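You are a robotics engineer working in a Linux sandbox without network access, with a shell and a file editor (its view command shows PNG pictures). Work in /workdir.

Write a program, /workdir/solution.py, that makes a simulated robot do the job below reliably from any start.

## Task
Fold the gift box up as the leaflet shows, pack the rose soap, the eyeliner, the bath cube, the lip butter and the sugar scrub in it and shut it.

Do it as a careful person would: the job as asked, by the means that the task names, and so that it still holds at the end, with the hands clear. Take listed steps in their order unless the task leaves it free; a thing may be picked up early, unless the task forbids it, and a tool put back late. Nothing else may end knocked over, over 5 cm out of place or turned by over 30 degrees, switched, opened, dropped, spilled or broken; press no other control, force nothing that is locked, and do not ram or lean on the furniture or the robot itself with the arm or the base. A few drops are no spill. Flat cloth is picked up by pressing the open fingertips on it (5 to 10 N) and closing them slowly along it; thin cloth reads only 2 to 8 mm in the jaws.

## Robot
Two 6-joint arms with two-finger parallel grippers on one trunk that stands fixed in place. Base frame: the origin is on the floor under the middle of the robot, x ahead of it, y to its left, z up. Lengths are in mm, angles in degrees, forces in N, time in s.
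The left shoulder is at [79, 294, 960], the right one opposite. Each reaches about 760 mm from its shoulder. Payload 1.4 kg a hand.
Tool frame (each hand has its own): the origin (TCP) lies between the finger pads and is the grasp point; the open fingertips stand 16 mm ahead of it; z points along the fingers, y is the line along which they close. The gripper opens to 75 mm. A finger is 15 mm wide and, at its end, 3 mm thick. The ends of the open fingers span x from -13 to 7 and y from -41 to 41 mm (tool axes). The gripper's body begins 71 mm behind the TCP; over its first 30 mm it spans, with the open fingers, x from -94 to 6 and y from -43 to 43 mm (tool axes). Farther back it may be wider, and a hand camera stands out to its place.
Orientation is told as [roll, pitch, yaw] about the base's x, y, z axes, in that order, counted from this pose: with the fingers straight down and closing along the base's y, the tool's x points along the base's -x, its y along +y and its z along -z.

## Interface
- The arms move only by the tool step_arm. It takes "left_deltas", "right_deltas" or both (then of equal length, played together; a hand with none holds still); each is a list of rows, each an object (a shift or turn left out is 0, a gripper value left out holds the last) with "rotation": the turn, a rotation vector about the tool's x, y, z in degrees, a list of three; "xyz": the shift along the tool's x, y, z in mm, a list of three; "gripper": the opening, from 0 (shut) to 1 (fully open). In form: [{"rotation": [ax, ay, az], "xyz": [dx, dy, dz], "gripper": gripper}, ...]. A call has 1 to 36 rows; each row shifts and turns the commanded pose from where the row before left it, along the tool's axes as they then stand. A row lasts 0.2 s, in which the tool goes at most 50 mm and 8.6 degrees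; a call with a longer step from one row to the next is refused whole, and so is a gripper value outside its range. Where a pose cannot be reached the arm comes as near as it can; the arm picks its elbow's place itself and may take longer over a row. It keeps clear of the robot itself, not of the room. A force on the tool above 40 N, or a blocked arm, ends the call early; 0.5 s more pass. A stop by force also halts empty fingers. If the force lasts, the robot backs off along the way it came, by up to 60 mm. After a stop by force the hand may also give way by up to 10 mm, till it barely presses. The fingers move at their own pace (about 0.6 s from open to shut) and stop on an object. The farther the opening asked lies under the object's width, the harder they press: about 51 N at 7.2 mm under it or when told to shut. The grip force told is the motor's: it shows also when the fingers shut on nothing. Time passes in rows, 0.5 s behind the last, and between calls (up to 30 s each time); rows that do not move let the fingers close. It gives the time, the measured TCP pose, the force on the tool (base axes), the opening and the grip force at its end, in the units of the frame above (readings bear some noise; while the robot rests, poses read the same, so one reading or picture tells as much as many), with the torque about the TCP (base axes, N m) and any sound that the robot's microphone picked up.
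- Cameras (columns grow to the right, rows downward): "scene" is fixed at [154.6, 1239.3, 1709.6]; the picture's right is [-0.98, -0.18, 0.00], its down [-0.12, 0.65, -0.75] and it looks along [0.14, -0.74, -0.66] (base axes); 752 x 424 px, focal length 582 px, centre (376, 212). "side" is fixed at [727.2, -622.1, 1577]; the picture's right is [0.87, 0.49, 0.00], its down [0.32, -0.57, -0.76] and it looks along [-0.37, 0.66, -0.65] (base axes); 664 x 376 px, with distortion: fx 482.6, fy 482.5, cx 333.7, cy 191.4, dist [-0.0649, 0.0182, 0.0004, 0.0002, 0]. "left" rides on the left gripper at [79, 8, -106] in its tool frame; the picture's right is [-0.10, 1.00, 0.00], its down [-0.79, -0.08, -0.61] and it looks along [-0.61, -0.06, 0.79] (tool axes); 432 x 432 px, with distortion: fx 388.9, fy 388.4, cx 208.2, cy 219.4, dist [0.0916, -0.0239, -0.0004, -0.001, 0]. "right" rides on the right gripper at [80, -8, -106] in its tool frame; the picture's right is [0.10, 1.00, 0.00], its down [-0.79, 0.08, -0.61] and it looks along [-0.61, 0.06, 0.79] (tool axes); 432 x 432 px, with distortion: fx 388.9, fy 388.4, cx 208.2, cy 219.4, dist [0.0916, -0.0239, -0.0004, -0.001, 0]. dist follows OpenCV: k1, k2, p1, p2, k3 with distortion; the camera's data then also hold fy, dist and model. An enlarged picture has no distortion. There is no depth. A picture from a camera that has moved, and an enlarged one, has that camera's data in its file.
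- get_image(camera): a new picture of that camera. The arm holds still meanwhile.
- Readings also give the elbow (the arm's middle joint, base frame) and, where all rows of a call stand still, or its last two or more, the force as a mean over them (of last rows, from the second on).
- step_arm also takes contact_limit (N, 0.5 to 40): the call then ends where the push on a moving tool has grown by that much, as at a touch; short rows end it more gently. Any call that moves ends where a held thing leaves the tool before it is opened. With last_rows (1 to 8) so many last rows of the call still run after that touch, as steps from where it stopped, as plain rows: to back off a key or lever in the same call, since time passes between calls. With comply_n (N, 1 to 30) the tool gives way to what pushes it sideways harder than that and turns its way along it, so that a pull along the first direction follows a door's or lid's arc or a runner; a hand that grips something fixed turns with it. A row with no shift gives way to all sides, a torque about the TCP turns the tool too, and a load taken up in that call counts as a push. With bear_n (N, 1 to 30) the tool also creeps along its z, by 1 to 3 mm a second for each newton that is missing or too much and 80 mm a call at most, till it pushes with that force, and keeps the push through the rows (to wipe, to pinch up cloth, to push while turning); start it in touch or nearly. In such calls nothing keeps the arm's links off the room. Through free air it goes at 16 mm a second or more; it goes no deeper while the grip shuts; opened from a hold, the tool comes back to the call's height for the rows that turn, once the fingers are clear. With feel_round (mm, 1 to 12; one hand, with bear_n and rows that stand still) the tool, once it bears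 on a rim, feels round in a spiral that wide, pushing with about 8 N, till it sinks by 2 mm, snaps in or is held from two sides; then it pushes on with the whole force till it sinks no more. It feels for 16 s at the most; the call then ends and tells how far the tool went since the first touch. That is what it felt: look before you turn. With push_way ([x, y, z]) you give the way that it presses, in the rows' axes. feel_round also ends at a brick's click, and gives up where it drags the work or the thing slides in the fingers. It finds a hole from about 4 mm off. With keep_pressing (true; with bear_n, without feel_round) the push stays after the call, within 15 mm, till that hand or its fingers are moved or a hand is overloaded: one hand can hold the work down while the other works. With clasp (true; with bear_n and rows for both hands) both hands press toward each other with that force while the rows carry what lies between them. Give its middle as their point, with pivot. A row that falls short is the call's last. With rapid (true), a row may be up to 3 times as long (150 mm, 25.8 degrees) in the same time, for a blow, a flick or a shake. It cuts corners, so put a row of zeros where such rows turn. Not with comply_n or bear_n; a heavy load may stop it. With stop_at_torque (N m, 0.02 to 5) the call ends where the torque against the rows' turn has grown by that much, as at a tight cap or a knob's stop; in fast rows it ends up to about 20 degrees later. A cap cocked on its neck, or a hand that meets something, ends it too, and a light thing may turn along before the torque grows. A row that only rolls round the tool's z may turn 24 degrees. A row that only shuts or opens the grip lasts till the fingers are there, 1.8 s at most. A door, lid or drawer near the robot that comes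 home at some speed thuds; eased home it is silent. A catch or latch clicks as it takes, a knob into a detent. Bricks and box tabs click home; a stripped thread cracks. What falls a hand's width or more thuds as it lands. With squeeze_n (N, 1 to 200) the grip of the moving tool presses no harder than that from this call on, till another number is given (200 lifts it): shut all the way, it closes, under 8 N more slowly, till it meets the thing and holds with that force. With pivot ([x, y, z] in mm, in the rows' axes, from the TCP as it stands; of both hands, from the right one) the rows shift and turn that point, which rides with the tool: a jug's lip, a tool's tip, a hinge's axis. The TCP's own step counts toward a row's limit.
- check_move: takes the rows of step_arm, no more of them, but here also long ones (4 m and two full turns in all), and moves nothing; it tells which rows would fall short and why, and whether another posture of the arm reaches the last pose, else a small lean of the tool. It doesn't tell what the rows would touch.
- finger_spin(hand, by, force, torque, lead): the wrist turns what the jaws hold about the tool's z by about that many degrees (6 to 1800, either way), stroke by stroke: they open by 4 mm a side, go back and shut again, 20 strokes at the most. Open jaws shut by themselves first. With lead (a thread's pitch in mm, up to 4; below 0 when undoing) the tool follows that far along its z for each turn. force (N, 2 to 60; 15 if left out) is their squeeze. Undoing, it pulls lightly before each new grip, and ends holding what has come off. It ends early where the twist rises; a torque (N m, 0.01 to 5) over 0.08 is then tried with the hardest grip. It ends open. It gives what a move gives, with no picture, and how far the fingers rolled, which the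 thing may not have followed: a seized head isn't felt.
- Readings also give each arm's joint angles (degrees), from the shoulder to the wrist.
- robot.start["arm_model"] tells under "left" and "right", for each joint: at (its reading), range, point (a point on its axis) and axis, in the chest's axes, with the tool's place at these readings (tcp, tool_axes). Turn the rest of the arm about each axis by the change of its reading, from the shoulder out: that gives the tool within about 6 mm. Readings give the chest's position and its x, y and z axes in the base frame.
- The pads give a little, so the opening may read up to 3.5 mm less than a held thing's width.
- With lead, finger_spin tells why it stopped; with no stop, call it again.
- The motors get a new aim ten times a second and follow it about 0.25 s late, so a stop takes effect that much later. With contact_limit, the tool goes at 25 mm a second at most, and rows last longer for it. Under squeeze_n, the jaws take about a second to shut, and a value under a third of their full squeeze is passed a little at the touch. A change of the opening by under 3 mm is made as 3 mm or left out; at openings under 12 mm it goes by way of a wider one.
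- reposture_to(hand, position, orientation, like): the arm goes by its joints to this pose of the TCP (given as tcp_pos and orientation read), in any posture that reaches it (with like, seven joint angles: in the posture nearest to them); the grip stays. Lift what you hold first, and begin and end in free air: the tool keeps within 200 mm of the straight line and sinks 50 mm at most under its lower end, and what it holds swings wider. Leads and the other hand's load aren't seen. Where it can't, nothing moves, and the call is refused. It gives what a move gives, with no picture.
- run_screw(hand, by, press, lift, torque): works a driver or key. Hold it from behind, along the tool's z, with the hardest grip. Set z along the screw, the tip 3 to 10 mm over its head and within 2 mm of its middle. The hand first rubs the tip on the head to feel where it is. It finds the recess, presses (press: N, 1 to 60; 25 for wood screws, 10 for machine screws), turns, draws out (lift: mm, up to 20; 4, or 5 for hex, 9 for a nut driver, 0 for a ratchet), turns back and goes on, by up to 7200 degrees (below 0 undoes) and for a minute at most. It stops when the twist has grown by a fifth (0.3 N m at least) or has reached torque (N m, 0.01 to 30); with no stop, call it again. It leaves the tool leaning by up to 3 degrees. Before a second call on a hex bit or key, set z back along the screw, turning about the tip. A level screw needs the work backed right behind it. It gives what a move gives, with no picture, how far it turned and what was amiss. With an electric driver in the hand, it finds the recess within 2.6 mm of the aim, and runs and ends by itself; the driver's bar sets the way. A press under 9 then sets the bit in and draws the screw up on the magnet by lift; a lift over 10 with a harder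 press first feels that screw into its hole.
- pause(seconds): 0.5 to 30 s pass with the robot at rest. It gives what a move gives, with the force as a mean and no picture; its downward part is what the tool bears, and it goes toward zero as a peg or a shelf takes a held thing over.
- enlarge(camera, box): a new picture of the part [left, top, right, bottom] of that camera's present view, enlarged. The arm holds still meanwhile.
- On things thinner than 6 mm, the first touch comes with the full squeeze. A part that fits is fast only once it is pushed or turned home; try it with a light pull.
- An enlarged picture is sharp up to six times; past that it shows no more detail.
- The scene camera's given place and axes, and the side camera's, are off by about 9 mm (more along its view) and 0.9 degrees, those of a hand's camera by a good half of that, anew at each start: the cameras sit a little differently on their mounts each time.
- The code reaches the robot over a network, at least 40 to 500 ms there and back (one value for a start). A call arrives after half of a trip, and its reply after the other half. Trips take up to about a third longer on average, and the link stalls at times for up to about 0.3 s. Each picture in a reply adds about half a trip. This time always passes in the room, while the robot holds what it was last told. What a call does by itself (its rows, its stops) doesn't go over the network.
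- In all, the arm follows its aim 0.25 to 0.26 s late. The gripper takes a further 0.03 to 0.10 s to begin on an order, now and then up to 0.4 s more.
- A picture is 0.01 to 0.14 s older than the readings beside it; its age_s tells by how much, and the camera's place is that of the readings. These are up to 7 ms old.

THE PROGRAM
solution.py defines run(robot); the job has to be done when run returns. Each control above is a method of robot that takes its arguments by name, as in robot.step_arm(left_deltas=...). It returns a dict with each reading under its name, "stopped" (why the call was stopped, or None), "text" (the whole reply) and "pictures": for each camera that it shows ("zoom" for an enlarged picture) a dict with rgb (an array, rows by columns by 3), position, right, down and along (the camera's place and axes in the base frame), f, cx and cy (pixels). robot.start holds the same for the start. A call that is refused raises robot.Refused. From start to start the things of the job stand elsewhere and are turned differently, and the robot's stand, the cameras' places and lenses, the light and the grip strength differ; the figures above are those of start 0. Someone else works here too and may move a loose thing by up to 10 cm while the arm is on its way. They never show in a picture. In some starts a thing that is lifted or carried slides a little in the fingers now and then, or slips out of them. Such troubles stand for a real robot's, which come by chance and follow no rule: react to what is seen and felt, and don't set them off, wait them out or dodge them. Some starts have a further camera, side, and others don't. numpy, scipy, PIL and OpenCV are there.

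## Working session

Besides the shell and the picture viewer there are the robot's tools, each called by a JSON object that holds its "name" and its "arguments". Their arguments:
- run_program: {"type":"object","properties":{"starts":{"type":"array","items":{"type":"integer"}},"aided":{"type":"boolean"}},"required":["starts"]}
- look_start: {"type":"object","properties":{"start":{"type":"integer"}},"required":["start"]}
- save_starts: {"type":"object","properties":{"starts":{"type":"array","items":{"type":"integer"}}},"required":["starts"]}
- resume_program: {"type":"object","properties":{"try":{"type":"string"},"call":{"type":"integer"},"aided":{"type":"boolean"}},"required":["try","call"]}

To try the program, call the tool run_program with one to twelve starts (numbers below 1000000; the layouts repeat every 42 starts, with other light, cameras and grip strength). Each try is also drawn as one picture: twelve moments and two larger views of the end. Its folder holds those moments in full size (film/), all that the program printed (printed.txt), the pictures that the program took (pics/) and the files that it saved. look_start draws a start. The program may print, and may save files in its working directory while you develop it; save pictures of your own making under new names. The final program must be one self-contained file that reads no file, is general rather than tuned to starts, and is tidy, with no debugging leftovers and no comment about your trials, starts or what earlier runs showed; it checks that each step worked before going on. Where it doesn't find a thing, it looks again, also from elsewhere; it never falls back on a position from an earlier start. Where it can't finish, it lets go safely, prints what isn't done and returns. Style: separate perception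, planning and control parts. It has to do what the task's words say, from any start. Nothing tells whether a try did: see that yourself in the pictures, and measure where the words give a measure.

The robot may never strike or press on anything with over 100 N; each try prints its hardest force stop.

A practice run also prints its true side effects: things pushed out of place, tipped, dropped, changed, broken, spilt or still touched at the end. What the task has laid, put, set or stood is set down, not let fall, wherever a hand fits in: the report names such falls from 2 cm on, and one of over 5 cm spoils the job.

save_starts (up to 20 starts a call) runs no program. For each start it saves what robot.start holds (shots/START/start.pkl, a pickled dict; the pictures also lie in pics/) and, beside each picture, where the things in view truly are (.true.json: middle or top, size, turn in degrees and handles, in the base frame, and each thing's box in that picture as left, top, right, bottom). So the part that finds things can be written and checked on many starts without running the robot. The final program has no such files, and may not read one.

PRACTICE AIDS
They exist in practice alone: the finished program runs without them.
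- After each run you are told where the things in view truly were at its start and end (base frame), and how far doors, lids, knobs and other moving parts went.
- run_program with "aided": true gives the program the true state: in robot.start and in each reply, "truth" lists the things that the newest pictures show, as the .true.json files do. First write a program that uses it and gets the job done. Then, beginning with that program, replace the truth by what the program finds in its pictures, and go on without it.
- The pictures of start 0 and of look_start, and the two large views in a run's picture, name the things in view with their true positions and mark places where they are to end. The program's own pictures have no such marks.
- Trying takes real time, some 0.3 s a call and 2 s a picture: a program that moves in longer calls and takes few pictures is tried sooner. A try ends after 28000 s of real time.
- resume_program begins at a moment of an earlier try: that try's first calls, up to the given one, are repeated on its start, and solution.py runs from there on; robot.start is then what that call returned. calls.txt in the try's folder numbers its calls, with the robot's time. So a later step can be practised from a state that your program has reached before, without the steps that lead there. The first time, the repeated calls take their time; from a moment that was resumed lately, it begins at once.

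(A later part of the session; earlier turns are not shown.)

```bash
cd /workdir && cat src/m_job.py
```

```text
# ======================================================================================
# Control: looking and moving about
# ======================================================================================

FAINT_SIGHT, PLAIN_SIGHT = 0.45, 0.72
NEAR_LOOK, FAR_LOOK = (210, 300), (260, 380)
PATCH = grid((0, 0, 0), (25, 25, 0), (25, 25, 1))


def moves_of(plan, work):
    if not plan.moves:
        raise Trouble(f"the hands find no room to {work}")
    return plan.moves


class Worker:
    """Keeps the picture of the table up to date, and brings the hands to where they work."""

    def __init__(self, robot):
        self.belief = Belief()
        self.hands = Hands(robot, self.belief)
        self.gifts, self.leaflet, self.table = all_gifts(), None, None
        self.calibrated, self.busy, self.random = set(), set(), np.random.default_rng(0)

    @property
    def box(self):
        return self.belief.box

    @property
    def idle(self):
        return [side for side in SIGN if side not in self.busy]

    @property
    def world(self):
        return World(self.box, self.leaflet, [gift for gift in self.gifts if gift.place is not None],
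                     {side: self.belief.model(side) for side in SIGN}, {side: self.hands.posture(side) for side in SIGN},
                     dict(self.hands.jaws), {side: 0 if side in self.calibrated else 20 for side in SIGN}, self.table)

    def travel(self, side, posture, opening):
        for _ in range(3):
            path = self.world.route(side, posture, max(opening, self.hands.jaws[side]))
            if path and self.hands.travel(side, path, opening):
                return
            if not path and posture is not PARKED and OTHER[side] in self.idle:
                self.park(OTHER[side])
        raise Trouble(f"the {side} arm finds no free way")

    def park(self, side):
        self.travel(side, PARKED, self.hands.jaws[side])

    def make_way(self, side, steps):
        """Park the other arm if it is idle and near some steps of this one."""
        world, other = self.world, OTHER[side]
        spheres = world.models[other].spheres(world.postures[other], JAWS)
        if other in self.idle and (between_arms(world.spheres(side, steps), spheres) - RADII).min() < 15:
            self.park(other)

    def go(self, side, step):
        self.make_way(side, [step])
        self.travel(side, self.belief.model(side).posture(step.pose, exact=True), step.opening)

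    def approach(self, move):
        self.make_way(move.side, move.key_steps())
        self.go(move.side, move.hover)
        self.busy.add(move.side)

    def begin(self, move):
        self.approach(move)
        self.hands.settle(move.side, move.hover, 2.0)
        if not self.hands.move(move.side, move.steps[0]):
            raise Trouble(f"the {move.side} hand met something")

    def work(self, ways, **options):
        if not self.hands.insist(ways, **options):
            raise Trouble(f"the {' and '.join(ways)} hand was stopped")

    def let_go(self, side, gap=0.0, way=UP * HOVER):
        """Stop pressing, open the jaws by a gap, and draw the hand back."""
        step = self.hands.step(side)
        if gap:
            step = replace(step, opening=min(self.hands.width(side) + gap, JAWS))
        self.hands.insist({side: [step, step, step] + step.line(step.shifted(way), 4)}, squeeze_n=200)
        self.busy.discard(side)

    def release(self):
        """Let go with each hand that is at work."""
        for side in sorted(self.busy):
            self.let_go(side, 25 * (self.hands.width(side) > 1), HOVER * unit(UP - self.hands.pose(side).axes[:, 2]))

    def withdraw(self):
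        for side in SIGN:
            self.park(side)

    def look(self, name):
        """Fit the box to a new picture; tells whether it fits."""
        border = 10 + 2 * self.belief.doubts()[0]
        frame = None if name in SIGN else self.belief.camera(self.hands.samples[name]).frame(self.box.corners(), max(border, 25))
        return self.belief.update(self.hands.picture(name, frame)) > GOOD_FIT

    def look_well(self, sides, distances, stretched=False):
        """Look at the box from where one of some hands learns most, if need be with a nearly stretched arm."""
        world, options = self.world, []
        for side in sides:
            for posture in lookouts(world, side, self.box.corners(), distances, self.random):
                gain = self.belief.promise(self.hands.samples[side].moved({**world.postures, side: posture}))
                options.append((gain - 0.02 * world.effort(side, posture) - stretched * posture[2], side, posture))
        if not options:
            return False
        _, side, posture = max(options, key=lambda option: option[0])
        self.travel(side, posture, JAWS)
        return self.look(side)

    def inspect(self):
        """Look at the box till its place and its creases are known. Creases that weren't worked on may stay hidden.

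        Where a few pictures don't settle it, the search begins anew, wider and with the arms out of the way.
        """
        belief = self.belief
        worked, expected = belief.doubts()[3:] > 3, copy.deepcopy((belief.mean, belief.covariance))
        for attempt in range(12):
            if attempt % 4 == 0:
                self.look("scene")
            if (self.look_well(self.idle, (220, 380)) and belief.doubts()[:3].max() < 2
                    and (belief.doubts()[3:] * (worked | (attempt < 3))).max() < min(3 + attempt, DOUBT)):
                return belief.drop_doubts()
            if attempt % 4 == 3:
                belief.mean, belief.covariance = copy.deepcopy(expected)
                belief.expect(shift=min(8 * attempt, 45))
                self.withdraw()
        raise Trouble("the box can't be made out")

    def find_box(self):
        """Find the blank and the leaflet, and learn how the arms and cameras truly stand."""
        scene = self.hands.picture("scene")
        self.belief.mask(scene)
        self.leaflet = find_leaflet(scene, self.belief.camera(scene))[0]
        for name in ("scene", "left", "right"):
            view = scene if name == "scene" else self.hands.picture(name)
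            if self.belief.find_blank(view) > 0.1 and self.belief.update(view) > GOOD_FIT:
                break
        else:
            raise Trouble("the blank can't be seen")
        for side in SIGN:
            if sum(self.look_well([side], (190, 330), stretched=look == 5) for look in range(6)) < 3:
                raise Trouble(f"the {side} camera can't make the blank out")
            self.calibrated.add(side)
            self.park(side)
        self.look("scene")
        later = self.hands.picture("scene")
        self.belief.mask(later)
        self.leaflet = max((find_leaflet(view, self.belief.camera(view)) for view in (scene, later)), key=lambda found: found[1])[0]


# ======================================================================================
# Control: the gifts
# ======================================================================================

class Carrier(Worker):
    """Finds the gifts and carries them."""

    def sight(self, gift, view):
        self.belief.mask(view)
        return find_gift(view, self.belief.camera(view), gift, self.world)

    def spot(self, gift, view):
        """Take a gift's place from a picture if it plainly shows there."""
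        score, place, level = self.sight(gift, view)
        if score > PLAIN_SIGHT:
            gift.found(place, level)
        return score > PLAIN_SIGHT

    def look_down(self, point, distances):
        """A picture of a point and what is around it, from as steeply above as a hand can take it; or None."""
        world, options = self.world, []
        for side in self.idle:
            for posture in lookouts(world, side, [point], distances, self.random):
                eye = world.models[side].pose(posture).at(LENS[side])
                shown = np.mean(world.box.crossings(eye, point + PATCH).min(0) > 0)
                options.append((unit(eye - point)[2] + shown - 0.002 * world.effort(side, posture), side, posture))
        if not options:
            return None
        _, side, posture = max(options, key=lambda option: option[0])
        self.travel(side, posture, JAWS)
        return self.hands.picture(side)

    def hints(self, gift, unseen):
        """Where to look for a gift, and from how far: where the scene camera shows it, where it last lay, then all around."""
        for last in (gift.place, None):
            score, place, _ = self.sight(gift, self.hands.picture("scene"))
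            yield from ((point, NEAR_LOOK) for point in (place if score > FAINT_SIGHT else None, last) if point is not None)
            self.withdraw()
        while unseen:
            yield unseen.pop(0), FAR_LOOK

    def seek(self, gift):
        """Find a gift with a hand's camera. What shows off the point looked at is looked at once more, from another side."""
        unseen = search_points(self.box.at(0, -300) if gift.place is None else gift.middle, self.random)
        for point, first in self.hints(gift, unseen):
            for distances in (first, NEAR_LOOK):
                view = self.look_down(flat(point, TABLE_Z + 22), distances)
                if view is None:
                    break
                camera, (score, place, level) = self.belief.camera(view), self.sight(gift, view)
                unseen[:] = [spot for spot in unseen if not view.usable(camera, camera.project(spot + PATCH)).all()]
                if score < FAINT_SIGHT:
                    break
                if score > PLAIN_SIGHT and np.linalg.norm((place - point)[:2]) < 30:
                    return gift.found(place, level)
                point = place
        raise Trouble(f"the {gift.name} can't be found")

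    def find_gifts(self):
        """Find the gifts that aren't packed; the black one last, as the others may be taken for it."""
        for gift in sorted(self.gifts, key=lambda gift: gift.hues is None):
            if gift.level == TABLE_Z:
                self.seek(gift)
        self.table = self.table or Table(self.box, self.leaflet, self.gifts)

    def recover(self):
        """See how things stand after a step has gone wrong."""
        self.withdraw()
        if self.table:
            self.belief.expect()
            self.inspect()
            with contextlib.suppress(Trouble):
                self.find_gifts()

    def reach_for(self, gift, goals, level):
        """Bring a hand over a gift, following it if it has been moved; gives the plan to carry it from there."""
        for attempt in range(6):
            plan = plan_carry(self.world, gift, goals, level)
            if plan is None:
                raise Trouble(f"the hands find no way to carry the {gift.name}")
            grip, before = plan[0], gift.place
            self.make_way(grip.side, plan[2])
            self.go(grip.side, grip.lookout)
            seen = self.spot(gift, self.hands.picture(grip.side))
            if not seen:
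                self.seek(gift)
            if np.abs(gift.place - before).max() < 10 + 6 * attempt and (plan := best_carry(self.world, [(0, grip)], goals, level)):
                if not seen:
                    self.make_way(grip.side, plan[2])
                    self.go(grip.side, grip.lookout)
                return plan
        raise Trouble(f"the {gift.name} doesn't stay in its place")

    def carry(self, gift, goals, level):
        """Take a gift to one of some places, or back if the way is barred; set it down, and see where it lies."""
        grip, place, steps = self.reach_for(gift, goals, level)
        side, hands, around = grip.side, self.hands, grip.around(9)
        shut, least = replace(around, opening=0), grip.width - 8
        self.busy.add(side)
        hands.move(side, around.shifted(UP * 24))
        hands.settle(side, around.shifted(UP * 24))
        gift.set_down = False
        if hands.move(side, around, 8) and hands.follow({side: [shut] * 2}, squeeze_n=14) and hands.width(side) > least:
            if not hands.follow({side: steps[:-1]}) and hands.width(side) > least:
                steps, place, level = steps[hands.progress::-1] + [shut], grip.place, gift.level
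                hands.follow({side: steps[:-1]})
            if hands.width(side) > least:
                hands.touch(side, steps[-1])
                gift.place, gift.level, gift.set_down = place, level, True
        self.let_go(side, 9)
        if not (gift.set_down and hands.move(side, replace(grip, skew=0).lookout) and self.spot(gift, hands.picture(side))):
            self.seek(gift)

    def clear(self, boxes, spheres):
        """Set the gifts aside that lie in the way of some work; gives those that have to stay."""
        for _ in range(2 * len(self.gifts)):
            errand = next_aside(self.world, in_the_way(self.gifts, boxes, spheres), boxes, spheres)
            if not errand:
                break
            self.carry(*errand)
        return in_the_way(self.gifts, boxes, spheres)

    def pack(self):
        """Lay each gift on its bed, where it is clear of the lid's flaps."""
        carries = dict.fromkeys(self.gifts, 0)
        while errand := next_to_pack(self.world, [gift for gift, count in carries.items()
                                                  if count < 6 and not bedded(self.box, gift, 9 + 3 * count)]):
            carries[errand[0]] += 1
            self.carry(*errand)
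        for gift in self.gifts:
            if gift.level == TABLE_Z:
                raise Trouble(f"the {gift.name} can't be laid in the box")


# ======================================================================================
# Control: the box
# ======================================================================================

class Folder(Carrier):
    """Folds the box and shuts it."""

    def arrange(self, planner, work):
        """Move the box, and the gifts in its way, till a planner finds good moves for some work; gives these."""
        fixed = []
        for attempt in range(6):
            world = self.world
            place, plan = best_place(world, planner, fixed)
            if place is None or attempt > 1 + len(fixed):
                crowded = planner(world)
                if crowded.moves and (attempt > 1 or crowded.cost < plan.cost + 8):
                    return crowded.moves
            spheres = [centres for move in moves_of(plan, work) for centres in world.spheres(move.side, move.key_steps())]
            staying = self.clear([self.box] if place is None else slide(self.box, place), spheres)
            if set(staying) - set(fixed):
                fixed = [gift for gift in self.gifts if gift in fixed + staying]
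            elif place is not None:
                self.slide(*moves_of(plan_slide(self.world, place), "slide the box"))
        raise Trouble(f"the hands find no room to {work}")

    def slide(self, move):
        side, steps = move.side, move.steps
        if steps[0].force.any():
            self.approach(move)
            rise = UP * self.hands.touch(side, steps[0].pressing(NO_FORCE))
            steps = [step.shifted(rise) for step in [steps[0].pressing(steps[0].force * UP)] * 2 + steps]
        else:
            self.begin(move)
            steps = [replace(steps[0], opening=0)] * 2 + steps[1:]
        self.work({side: steps}, squeeze_n=15)
        self.let_go(side, 26)
        self.belief.expect(place=move.boxes[-1].place, shift=17)
        self.inspect()

    def hold(self, hold):
        side, step = hold.side, hold.steps[0]
        self.approach(hold)
        free = step.pressing(NO_FORCE)
        rise = UP * self.hands.touch(side, free)
        self.work({side: free.shifted(rise).line(step.shifted(rise), 4)[1:]})

    def stroke(self, flap, work, misses=0):
        """Make one stroke at a flap, staying at its peak so that the crease sets, and see what it has done."""
        hands = self.hands
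        stroke, = self.arrange(lambda world: plan_stroke(world, flap, misses), work)
        side = stroke.side
        self.approach(stroke)
        self.look(side)
        stroke = stroke.renewed(self.box)
        stroke = replace(stroke, hinge=stroke.hinge + UP * hands.touch(side, stroke.start))
        if hands.insist({side: stroke.press()}, squeeze_n=7) and hands.insist({side: stroke.steps()}, squeeze_n=stroke.squeeze):
            hands.wait(stroke.seconds)
            hands.insist({side: stroke.release()}, squeeze_n=200)
        else:
            here = hands.step(side)
            opened = replace(here, opening=JAWS).shifted(UP * ((JAWS - here.opening) / 2 * abs(here.pose.axes[2, 1]) + 5))
            hands.insist({side: here.line(opened, 5) + opened.line(replace(stroke.hover, opening=JAWS), 6)}, squeeze_n=200)
        self.busy.discard(side)
        self.belief.expect({flap.creases[-1]: stroke.outcome})
        self.inspect()
        return stroke

    def fold(self, name, goal, least):
        """Bend a flap till it rests at its goal, or till more strokes would gain nothing."""
        flap, full_strokes, misses = FLAPS[name], 0, 0
        for _ in range(16):
            angle = flap.angle(self.box)
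            if angle >= (goal if full_strokes < 3 else least):
                return
            full_strokes += self.stroke(flap, f"fold the {name} up", misses).peak == flap.peak
            misses += flap.angle(self.box) < angle + 3
        if flap.angle(self.box) < least:
            raise Trouble(f"the {name} doesn't stay up")

    def fold_sides(self):
        for name in sorted(SIDES, key=lambda name: plan_stroke(self.world, FLAPS[name]).cost):
            self.fold(name, 82, 76)

    def fold_ears(self):
        """Fold the four ears in. The inner wall's edge is eased off the table first, as there is no room for that later."""
        if max(self.box[ear] for ear in EARS[2:]) < 20:
            self.fold("inner", 14, 10)
        for ear in EARS:
            for attempt in itertools.count():
                if self.box[ear] > 80 - 2.5 * attempt:
                    break
                if attempt == 4:
                    raise Trouble(f"the {ear} doesn't stay in")
                self.push_ear(ear)

    def push_ear(self, ear):
        hold, push = self.arrange(lambda world: plan_ear(world, ear), f"fold the {ear} in")
        wall = PANELS[ear].parent
        self.hold(hold)
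        self.begin(push)
        self.belief.expect({ear: (85, 20), wall: (self.box[wall] - 4, 3.5)})
        self.work({push.side: push.steps})
        self.hands.wait(2)
        self.work({push.side: [step.pressing(NO_FORCE) for step in push.steps[-2:-7:-1]]})
        self.let_go(push.side)
        self.let_go(hold.side)
        self.inspect()

    def roll_front(self):
        """Fold the front wall up and roll it over the ears till its tabs sit in the floor's slots."""
        for attempt in itertools.count():
            if self.box["front"] > 82 and self.box["top"] + self.box["inner"] > 168:
                return
            if attempt == 3:
                raise Trouble("the front wall's tabs don't take")
            for name in SIDES:
                if self.box[name] < 82:
                    self.stroke(replace(FLAPS[name], peak=95), f"set the {name} upright")
            hold, roll = self.arrange(plan_roll, "roll the front wall")
            self.hold(hold)
            self.begin(roll)
            self.belief.expect({name: (angle, 3) for name, angle in zip(FRONT_WALL + SIDES, ROLL[-1][:3] + (88,) * 4)})
            locked = False
            try:
                for first, second in zip(roll.steps, roll.steps[1:]):
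                    self.work({roll.side: first.line(second, 4)}, squeeze_n=30)
                self.let_go(hold.side)
                locked = 2 * CARD < self.hands.width(roll.side) and self.lock(roll.side, hold.side)
            finally:
                angles = ((90, 2), (90, 2), (90, 2)) if locked else ((55, 20), (27, 5), (68, 20))
                self.belief.expect(dict(zip(FRONT_WALL, angles)))
            self.let_go(roll.side, 30 if locked else 52)
            self.inspect()

    def lock(self, pinching, pressing):
        """Press the rolled wall's top down, easing and renewing the pinch on it, till the tabs click."""
        hands, clicks = self.hands, self.hands.clicks
        self.look(pressing)
        press, = moves_of(plan_one(self.world, ridge_presses(self.box, pressing)), "press the front wall home")
        self.approach(press)
        ridge = press.steps[0].shifted(UP * hands.touch(pressing, press.steps[0]))
        for force in (12, 22, 29, 35, 35, 37):
            if force > 30 and hands.clicks > clicks + 1:
                break
            hands.follow({pressing: [ridge.pressing(-force * UP)] * 4})
            if force > 20:
                hands.grip(pinching, 13, squeeze_n=200)
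                hands.grip(pinching, 0)
        self.let_go(pressing)
        self.park(pressing)
        return hands.clicks > clicks

    def fold_lid_flaps(self):
        for name in WINGS:
            self.fold(name, 83, 79)
        self.fold("tuck", 52, 42)

    def raise_back(self):
        """Lift the lid off the table by its tuck, then push the back wall upright. An ear that stands out would jam it."""
        for attempt in itertools.count():
            for ear in EARS[:2]:
                if self.box[ear] < 76 and plan_ear(self.world, ear).moves:
                    self.push_ear(ear)
            box = self.box
            if box["back"] > 37 - 2 * attempt:
                return
            if attempt == 5:
                raise Trouble("the back wall doesn't stay up")
            if swing(box) < 14:
                self.bend(*self.arrange(plan_lift, "lift the lid"), {"back": (20, 8), "lid": (4, 8), "tuck": (box["tuck"] - 3, 4)})
            else:
                self.bend(*self.arrange(plan_back, "push the back wall up"), {"back": (42, 8), "lid": (box["lid"] + 4, 10)})

    def bend(self, hold, move, outcome):
        self.hold(hold)
        self.begin(move)
        self.belief.expect(outcome)
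        self.work({move.side: move.steps[:move.peak]}, squeeze_n=15)
        self.hands.wait(4)
        self.work({move.side: move.steps[move.peak:]})
        self.let_go(move.side, move.hover.opening, -60 * move.steps[-1].pose.axes[:, 2])
        self.let_go(hold.side)
        self.inspect()

    def shut(self):
        """Push the lid over and down while the other hand holds the box and guides the tuck in; see that it stays."""
        for attempt in itertools.count():
            if swing(self.box) > 176:
                return
            if attempt == 3:
                raise Trouble("the lid doesn't stay shut")
            guide, push = self.arrange(plan_shut, "shut the lid")
            self.begin(guide)
            self.begin(push)
            self.belief.expect({"back": (55, 20), "lid": (40, 30), "tuck": (self.box["tuck"], 20)})
            for i in range(0, len(push.steps), 5):
                self.work({move.side: move.steps[i:i + 5] for move in (guide, push)})
            self.hands.wait(4)
            self.belief.expect({name: (90, 2) for name in ("back", "lid", "tuck") + WINGS})
            self.release()
            self.withdraw()
            self.hands.wait(30)
            self.inspect()


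# ======================================================================================
# Control: the job
# ======================================================================================

def run(robot):
    folder = Folder(robot)
    tasks = [("find the box", folder.find_box), ("find the gifts", folder.find_gifts), ("fold the sides up", folder.fold_sides),
             ("fold the ears in", folder.fold_ears), ("roll the front wall", folder.roll_front),
             ("fold the lid's flaps", folder.fold_lid_flaps), ("fold the back wall up", folder.raise_back),
             ("pack the gifts", folder.pack), ("shut the lid", folder.shut), ("draw the hands back", folder.withdraw)]
    for done, (_, task) in enumerate(tasks):
        for attempt in range(4):
            try:
                if attempt:
                    folder.recover()
                task()
                break
            except (Trouble, robot.Refused) as trouble:
                reason = trouble
                folder.release()
        else:
            print(f"Not done: {', '.join(name for name, _ in tasks[done:])}. Reason: {reason}.")
            return
    print("The box is folded, packed and shut.")
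```

```bash
cd /workdir && cat src/a_geometry.py src/b_robot.py
```

```text
"""Fold the gift box, pack the five gifts and shut it.

The file has five parts: geometry, models (robot and box), perception, planning and control.
Lengths are in mm, angles in degrees, forces in N.
"""
import contextlib
import copy
import itertools
import re
from dataclasses import dataclass, field, replace

import cv2
import numpy as np
from scipy import linalg, ndimage, spatial

# ======================================================================================
# Geometry
# ======================================================================================

X, Y, UP = np.eye(3)
TABLE_Z = 740.0


def unit(v):
    v = np.asarray(v, float)
    return v / np.linalg.norm(v, axis=-1, keepdims=True)


def cross(a, b):
    return np.array([a[1] * b[2] - a[2] * b[1], a[2] * b[0] - a[0] * b[2], a[0] * b[1] - a[1] * b[0]])


def sind(angle):
    return np.sin(np.radians(angle))


def cosd(angle):
    return np.cos(np.radians(angle))


def wrap(angle, period=360.0):
    return (angle + period / 2) % period - period / 2


def turn(vector):
    """Rotation matrix of a rotation vector."""
    return cv2.Rodrigues(np.radians(np.asarray(vector, float)))[0]


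def turn_vector(rotation):
    return np.degrees(cv2.Rodrigues(np.ascontiguousarray(rotation))[0].ravel())


def heading(angle):
    return np.array([cosd(angle), sind(angle), 0.0])


def bearing(v):
    return np.degrees(np.arctan2(v[1], v[0]))


def flat(p, z=0.0):
    return np.array([p[0], p[1], z], float)


def polygon_planes(polygon):
    """Outward normals and offsets of the sides of a convex polygon."""
    polygon = np.asarray(polygon, float)
    step = np.roll(polygon, -1, 0) - polygon
    normals = unit(np.stack([step[:, 1], -step[:, 0]], 1))
    normals *= np.sign(((polygon - polygon.mean(0)) * normals).sum(1))[:, None]
    return normals, (normals * polygon).sum(1)


def sample_image(image, pixels):
    """Bilinear values of an image at pixel places of any shape."""
    places = np.asarray(pixels, np.float32).reshape(-1, 2)
    count = len(places)
    places = np.pad(places, ((0, -count % 1024 + 1024 * (count == 0)), (0, 0))).reshape(-1, 1024, 2)
    values = cv2.remap(image, places, None, cv2.INTER_LINEAR, borderMode=cv2.BORDER_REPLICATE)
    return values.reshape(-1, *image.shape[2:])[:count].reshape(np.shape(pixels)[:-1] + image.shape[2:])


def grid(centre, reach, step):
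    """All places within `reach` of a centre, `step` apart on each axis."""
    return np.array(list(itertools.product(*[c + s * np.arange(-round(r / s), round(r / s) + 1)
                                             for c, r, s in zip(centre, reach, step)])))


def put(points, places):
    """Points, given in a thing's own axes, for each of its places (x, y, yaw): places x points x 3."""
    places = np.asarray(places, float)[..., None, :]
    c, s = cosd(places[..., 2]), sind(places[..., 2])
    x, y, z = np.asarray(points, float).T
    return np.stack([places[..., 0] + c * x - s * y, places[..., 1] + s * x + c * y, z + 0 * c], -1)


def beyond_box(points, low, high):
    """Distance of points to an axis-parallel box, negative inside."""
    out = np.maximum(low - points, points - high)
    return np.linalg.norm(np.maximum(out, 0), axis=-1) + np.minimum(out.max(-1), 0)


@dataclass(frozen=True, eq=False)
class Pose:
    """A hand's pose: the point between its fingertips and its axes (z along the fingers, y across the jaws)."""
    point: np.ndarray
    axes: np.ndarray

    @classmethod
    def placing(cls, local, at, axes):
        """The pose that brings a point of the hand to a place."""
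        return cls(at - axes @ local, axes)

    def at(self, local):
        return self.point + self.axes @ local

    def shifted(self, shift):
        return Pose(self.point + shift, self.axes)

    def backed(self, distance):
        return self.shifted(-distance * self.axes[:, 2])

    def turned(self, vector, about):
        rotation = turn(vector)
        return Pose(about + rotation @ (self.point - about), rotation @ self.axes)

    def gap(self, other):
        """Distance and angle to another pose."""
        return np.linalg.norm(other.point - self.point), np.linalg.norm(turn_vector(self.axes.T @ other.axes))

    def toward(self, other, share):
        return Pose(self.point + share * (other.point - self.point),
                    self.axes @ turn(share * turn_vector(self.axes.T @ other.axes)))


def hand_axes(across, tilt=0.0, lean=0.0, flip=1):
    """Axes of a hand that points down and closes along `across`.

    `tilt` swings the wrist away from `across`, `lean` swings it toward the hand's camera,
    and `flip` (1 or -1) picks the side on which the camera stands.
    """
    y = flip * across
    upright = np.stack([cross(y, -UP), y, -UP], 1)
    return turn(cross(across, UP) * tilt) @ upright @ turn(-Y * lean)


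@dataclass(frozen=True, eq=False)
class Camera:
    """A pinhole camera; the columns of `axes` are its right, down and along directions."""
    position: np.ndarray
    axes: np.ndarray
    focal: np.ndarray
    centre: np.ndarray
    dist: np.ndarray
    size: np.ndarray

    @classmethod
    def of(cls, picture):
        axes = np.stack([picture[k] for k in ("right", "down", "along")], 1).astype(float)
        u, _, vt = np.linalg.svd(axes)
        return cls(np.array(picture["position"], float), u @ vt,
                   np.array([picture["f"], picture.get("fy", picture["f"])], float),
                   np.array([picture["cx"], picture["cy"]], float),
                   np.array(picture.get("dist", np.zeros(5)), float),
                   np.array(picture["rgb"].shape[1::-1]))

    def placed(self, position, axes):
        return replace(self, position=position, axes=axes)

    def nudged(self, change):
        """The camera shifted and turned by six numbers in its own axes."""
        return self.placed(self.position + self.axes @ change[:3], self.axes @ turn(change[3:]))

    def depth(self, points):
        return (points - self.position) @ self.axes[:, 2]

    def project(self, points):
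        local = (points - self.position) @ self.axes
        xy = local[..., :2] / np.maximum(local[..., 2:], 1.0)
        if self.dist.any():
            k1, k2, p1, p2, k3 = self.dist
            x, y = xy[..., 0], xy[..., 1]
            r2 = np.minimum(x * x + y * y, 1.5)
            gain = 1 + r2 * (k1 + r2 * (k2 + r2 * k3))
            xy = np.stack([x * gain + 2 * p1 * x * y + p2 * (r2 + 2 * x * x),
                           y * gain + p1 * (r2 + 2 * y * y) + 2 * p2 * x * y], -1)
        return xy * self.focal + self.centre

    def rays(self, pixels):
        pixels = np.asarray(pixels, float)
        matrix = np.array([[self.focal[0], 0, self.centre[0]], [0, self.focal[1], self.centre[1]], [0, 0, 1]])
        xy = cv2.undistortPoints(pixels.reshape(-1, 1, 2), matrix, self.dist).reshape(pixels.shape)
        return np.concatenate([xy, np.ones_like(xy[..., :1])], -1) @ self.axes.T

    def on_level(self, pixels, z):
        rays = self.rays(pixels)
        return self.position + rays * ((z - self.position[2]) / np.minimum(rays[..., 2:], -1e-3))

    def frame(self, points, border):
        """The part of the picture (left, top, right, bottom) around some points."""
        pixels = self.project(points)
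        return np.clip([pixels.min(0) - border, pixels.max(0) + border], 0, self.size - 1).astype(int).ravel().tolist()

    def shows(self, pixels, border=2.0):
        return ((pixels > border) & (pixels < self.size - 1 - border)).all(-1)


# ======================================================================================
# Models: the robot
# ======================================================================================
# An arm is described in its zero posture, with the upper arm upright and the hand pointing ahead.

SIGN = {"left": 1, "right": -1}
OTHER = {"left": "right", "right": "left"}
JAWS = 75.0
TIP_AHEAD = 16.0
ZERO_JOINTS = np.array([0.0, 0.0, 90.0, 0.0, 90.0, 0.0])
JOINT_LOW = np.array([-148.0, -88.0, 22.0, -88.0, 2.0, -118.0])
JOINT_HIGH = np.array([173.0, 118.0, 175.0, 88.0, 178.0, 118.0])
JOINT_POINTS = np.array([[60, 0, -40.9], [80, 0, 0], [80, 0, 264], [325, 0, 324], [399, 0, 363.5], [434.3, 0, 324]])
JOINT_AXES = {side: np.array([[0, 0, -s], Y, Y, Y, [0, 0, s], [-s, 0, 0]], float) for side, s in SIGN.items()}
CROOK = np.degrees(np.arctan2(60, 245))  # the elbow's angle in a stretched arm
ZERO_HAND = Pose(np.array([565.3 + TIP_AHEAD, 0.0, 280.0]), np.array([[0.0, 0, 1], [0, 1, 0], [-1, 0, 0]]))
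SHOULDER = {side: np.array([60.0, 300.0 * s, 960.0]) for side, s in SIGN.items()}
LENS = {side: np.array([79.5, 8.0 * s, -122.0]) for side, s in SIGN.items()}
LENS_ALONG = {side: unit([-0.61, -0.06 * s, 0.79]) for side, s in SIGN.items()}
MASSES = ((1, (80, 0, 132), 1.3), (2, (200, 0, 320), 1.0), (3, (380, 0, 350), 0.46), (4, (420, 0, 324), 0.35),
          (5, (495, 0, 322), 1.1))
MOTOR_GIVE = np.degrees(1 / np.array([300.0, 350.0, 300.0, 20.0, 10.0, 13.0]))  # degrees for each N m
GEAR_GIVE = np.array([0.12, 0.04, 0.07, 0.45, 0.57, 0.31])  # the part that the readings don't show
_SPIN = {side: np.array([np.cross(np.eye(3), a) for a in axes]) for side, axes in JOINT_AXES.items()}


def link_frames(side, joints):
    """Rotation and origin of the six links, for one posture or many."""
    joints = np.asarray(joints, float)
    angles = np.radians(joints - ZERO_JOINTS)[..., None, None]
    turns = np.eye(3) + np.sin(angles) * _SPIN[side] + (1 - np.cos(angles)) * (_SPIN[side] @ _SPIN[side])
    rotation, origin = np.eye(3), SHOULDER[side] * [0, 1, 1]
    rotations, origins = [], []
    for i, point in enumerate(JOINT_POINTS):
        turned = rotation @ turns[..., i, :, :]
        rotation, origin = turned, origin + (rotation - turned) @ point
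        rotations.append(rotation)
        origins.append(origin)
    return np.stack(rotations, -3), np.stack(origins, -2)


def hand_pose(side, joints):
    rotations, origins = link_frames(side, joints)
    return Pose(origins[5] + rotations[5] @ ZERO_HAND.point, rotations[5] @ ZERO_HAND.axes)


def joint_lines(side, joints):
    """Axis of each joint and a point on it."""
    rotations, origins = link_frames(side, joints)
    return (np.einsum("nij,nj->ni", rotations, JOINT_AXES[side]),
            origins + np.einsum("nij,nj->ni", rotations, JOINT_POINTS))


def joint_torques(side, joints, force, at):
    axes, points = joint_lines(side, joints)
    return (axes * np.cross(at - points, force)).sum(1) / 1000


def sag(side, joints):
    """How far the joints give under the arm's own weight."""
    rotations, origins = link_frames(side, joints)
    return GEAR_GIVE * sum(joint_torques(side, joints, -9.81 * mass * UP, origins[link] + rotations[link] @ centre)
                           * (np.arange(6) <= link) for link, centre, mass in MASSES)


def solve_joints(side, pose):
    """The joint angles for a pose; beyond the arm's reach they lie outside their range."""
    upper, fore = 264.0, np.hypot(245, 60)
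    wrist = pose.at([-44.0, 0.0, -166.3 - TIP_AHEAD]) - SHOULDER[side]
    yaw = bearing(wrist)
    m = turn(-UP * yaw) @ pose.axes @ ZERO_HAND.axes.T
    pitch = np.degrees(np.arctan2(-m[2, 0], m[0, 0]))
    swing = np.degrees(np.arcsin(np.clip(m[1, 0], -1, 1)))
    roll = np.degrees(np.arctan2(-m[1, 2], m[1, 1]))
    ahead, up = np.hypot(wrist[0], wrist[1]) - 20 - 74 * cosd(pitch), wrist[2] + 74 * sind(pitch)
    span = np.clip(np.hypot(ahead, up), 20, upper + fore - 0.01)
    shoulder = np.degrees(np.arctan2(ahead, up) - np.arccos((upper**2 + span**2 - fore**2) / (2 * upper * span)))
    elbow = 180 + CROOK - np.degrees(np.arccos((upper**2 + fore**2 - span**2) / (2 * upper * fore)))
    elbow -= (np.hypot(ahead, up) - span) / 4
    s = SIGN[side]
    return np.array([-s * yaw, shoulder, elbow, pitch - shoulder - elbow + 90, 90 + s * swing, -s * roll])


def joint_room(joints):
    """How far the tightest joint is from its limit."""
    return np.minimum(joints - JOINT_LOW, JOINT_HIGH - joints).min(-1)


def _spheres():
    """Rows of link, centre, radius, jaw (-1, 1, or 0 for none) and part."""
    rows = [(0, (60, 0, -55), 48), (1, (80, 0, 0), 55), *[(1, (80, 0, z), 40) for z in (70, 130, 190)],
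            (2, (80, 0, 264), 58), (2, (125, 0, 315), 48), *[(2, (x, 0, 324), 36) for x in (185, 230, 275)],
            (3, (325, 0, 324), 48), (3, (360, 0, 360), 38), (3, (399, 0, 392), 45), (4, (408, 0, 324), 40)]
    rows = [(link, centre, radius, 0, 0 if link < 2 else 1) for link, centre, radius in rows]
    body = [((-44, 0, -132), 33), ((85, 0, -128), 25), ((52, 0, -130), 13), ((22, 0, -128), 14)]
    body += [((x, y, -103), 20) for x in (-76, -44, -12) for y in (-26, 0, 26)]
    rows += [(5, ZERO_HAND.at(centre), radius, 0, 2) for centre, radius in body]
    for jaw in (-1, 1):
        for depth, radius, places in ((3, 3, (4, -4)), (14, 4, (3, -6, -14)), (28, 5, (2, -8, -17, -26)),
                                      (44, 7, (0, -12, -24, -37)), (62, 11, (-3, -19, -35, -52)),
                                      (80, 13, (-8, -32, -56, -80))):
            rows += [(5, ZERO_HAND.at([x, jaw * (radius - 1), -depth]), radius, jaw, 4 if depth < 70 else 3)
                     for x in places]
    return [np.array(column) for column in zip(*rows)]


SPHERE_LINK, SPHERE_CENTRE, RADII, SPHERE_JAW, SPHERE_PART = _spheres()
UPPER_ARM, HAND, FINGERS = SPHERE_PART == 0, SPHERE_PART >= 2, SPHERE_PART == 4


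def arm_spheres(side, joints, opening):
    """Centres of the spheres that cover an arm, for one posture or many."""
    rotations, origins = link_frames(side, joints)
    centres = SPHERE_CENTRE + (np.asarray(opening, float)[..., None] * SPHERE_JAW / 2)[..., None] * Y
    return origins[..., SPHERE_LINK, :] + (rotations[..., SPHERE_LINK, :, :] @ centres[..., None])[..., 0]


class ArmModel:
    """An arm as it truly is. Its errors: shift (3) and tilt (2) of its foot, and an offset for each joint.

    A nearly stretched arm shows only a share of its foot's error. Postures are given as the motors read them.
    """
    USUAL_SAG = np.array([0.0, 0.35, 0.45, 0.15, 0.0, 0.0])

    def __init__(self, side, errors):
        self.side, self.shift, self.tilt, self.offsets = side, errors[:3].copy(), flat(errors[3:5]), errors[5:11].copy()

    def _joints(self, posture):
        return posture + self.offsets + sag(self.side, posture)

    def _stretch(self, joints, way=1):
        """How far the foot is shifted along the arm, and the most of that which shows."""
        yaw, bend = -SIGN[self.side] * joints[..., 0], (joints[..., 2] - CROOK) / 2
        slope, (x, y, z) = joints[..., 1] + bend, self.shift
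        along = (x * cosd(yaw) + y * sind(yaw)) * sind(slope) + z * cosd(slope)
        return along, 38.7 * sind(np.maximum(bend - 2.15 * way * np.sign(along), 1))

    def _share(self, joints, way=1):
        along, most = self._stretch(joints, way)
        return most / np.maximum(np.abs(along), most)

    def _placed(self, pose, share):
        return pose.turned(share * self.tilt, SHOULDER[self.side]).shifted(share * self.shift)

    def pose(self, posture):
        joints = self._joints(posture)
        return self._placed(hand_pose(self.side, joints), self._share(joints))

    def spheres(self, postures, opening):
        joints = postures + self.offsets + self.USUAL_SAG
        centres = arm_spheres(self.side, joints, opening)
        moves = self.shift + (centres - SHOULDER[self.side]) @ (turn(self.tilt) - np.eye(3)).T
        return centres + self._share(joints)[..., None, None] * moves

    def twists(self, posture):
        """The twist (turn, shift) by which each error moves the hand."""
        joints = self._joints(posture)
        (axes, points), (along, most) = joint_lines(self.side, joints), self._stretch(joints)
        reach = unit(points[3] - points[1])
        shifts = np.eye(3) - np.outer(reach, reach) * np.interp(abs(along) - most, (-5, 5), (0, 1))
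        lines = [(X, SHOULDER[self.side]), (Y, SHOULDER[self.side]), *zip(axes, points + self.shift)]
        twists = [[0, 0, 0, *shift] for shift in shifts] + [np.radians([*axis, *cross(at, axis)]) for axis, at in lines]
        return [*self._share(joints) * np.array(twists[:5]), *twists[5:]]

    def posture(self, pose, exact=False):
        joints = solve_joints(self.side, self._placed(pose, -1))
        if joints[2] > 0 and self._share(joints) < 1:
            joints = solve_joints(self.side, self._placed(pose, -self._share(solve_joints(self.side, pose), -1)))
        return joints - self.offsets - (sag(self.side, joints) if exact else self.USUAL_SAG)

    def give(self, posture, force, contact):
        """How far beyond a posture the motors must aim so that a point of the hand presses with a force."""
        if not np.any(force):
            return np.zeros(6)
        return (MOTOR_GIVE + GEAR_GIVE) * joint_torques(self.side, posture, force, hand_pose(self.side, posture).at(contact))

    def stiffness(self, posture):
        """Force for each mm by which the fingertips are aimed under a level that they rest on."""
        torques = np.array([joint_torques(self.side, posture, axis, hand_pose(self.side, posture).point) for axis in np.eye(3)])
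        return np.linalg.inv(1000 * torques * np.radians(MOTOR_GIVE + GEAR_GIVE) @ torques.T)[2, 2]


def beyond_trunk(points):
    """Distance to the plate that carries the arms and to the mast on it."""
    plate = beyond_box(points, np.array([-45.0, -450, 850]), np.array([165.0, 450, 893]))
    return np.minimum(plate, np.hypot(points[..., 0] + 50, points[..., 1]) - 45)
```

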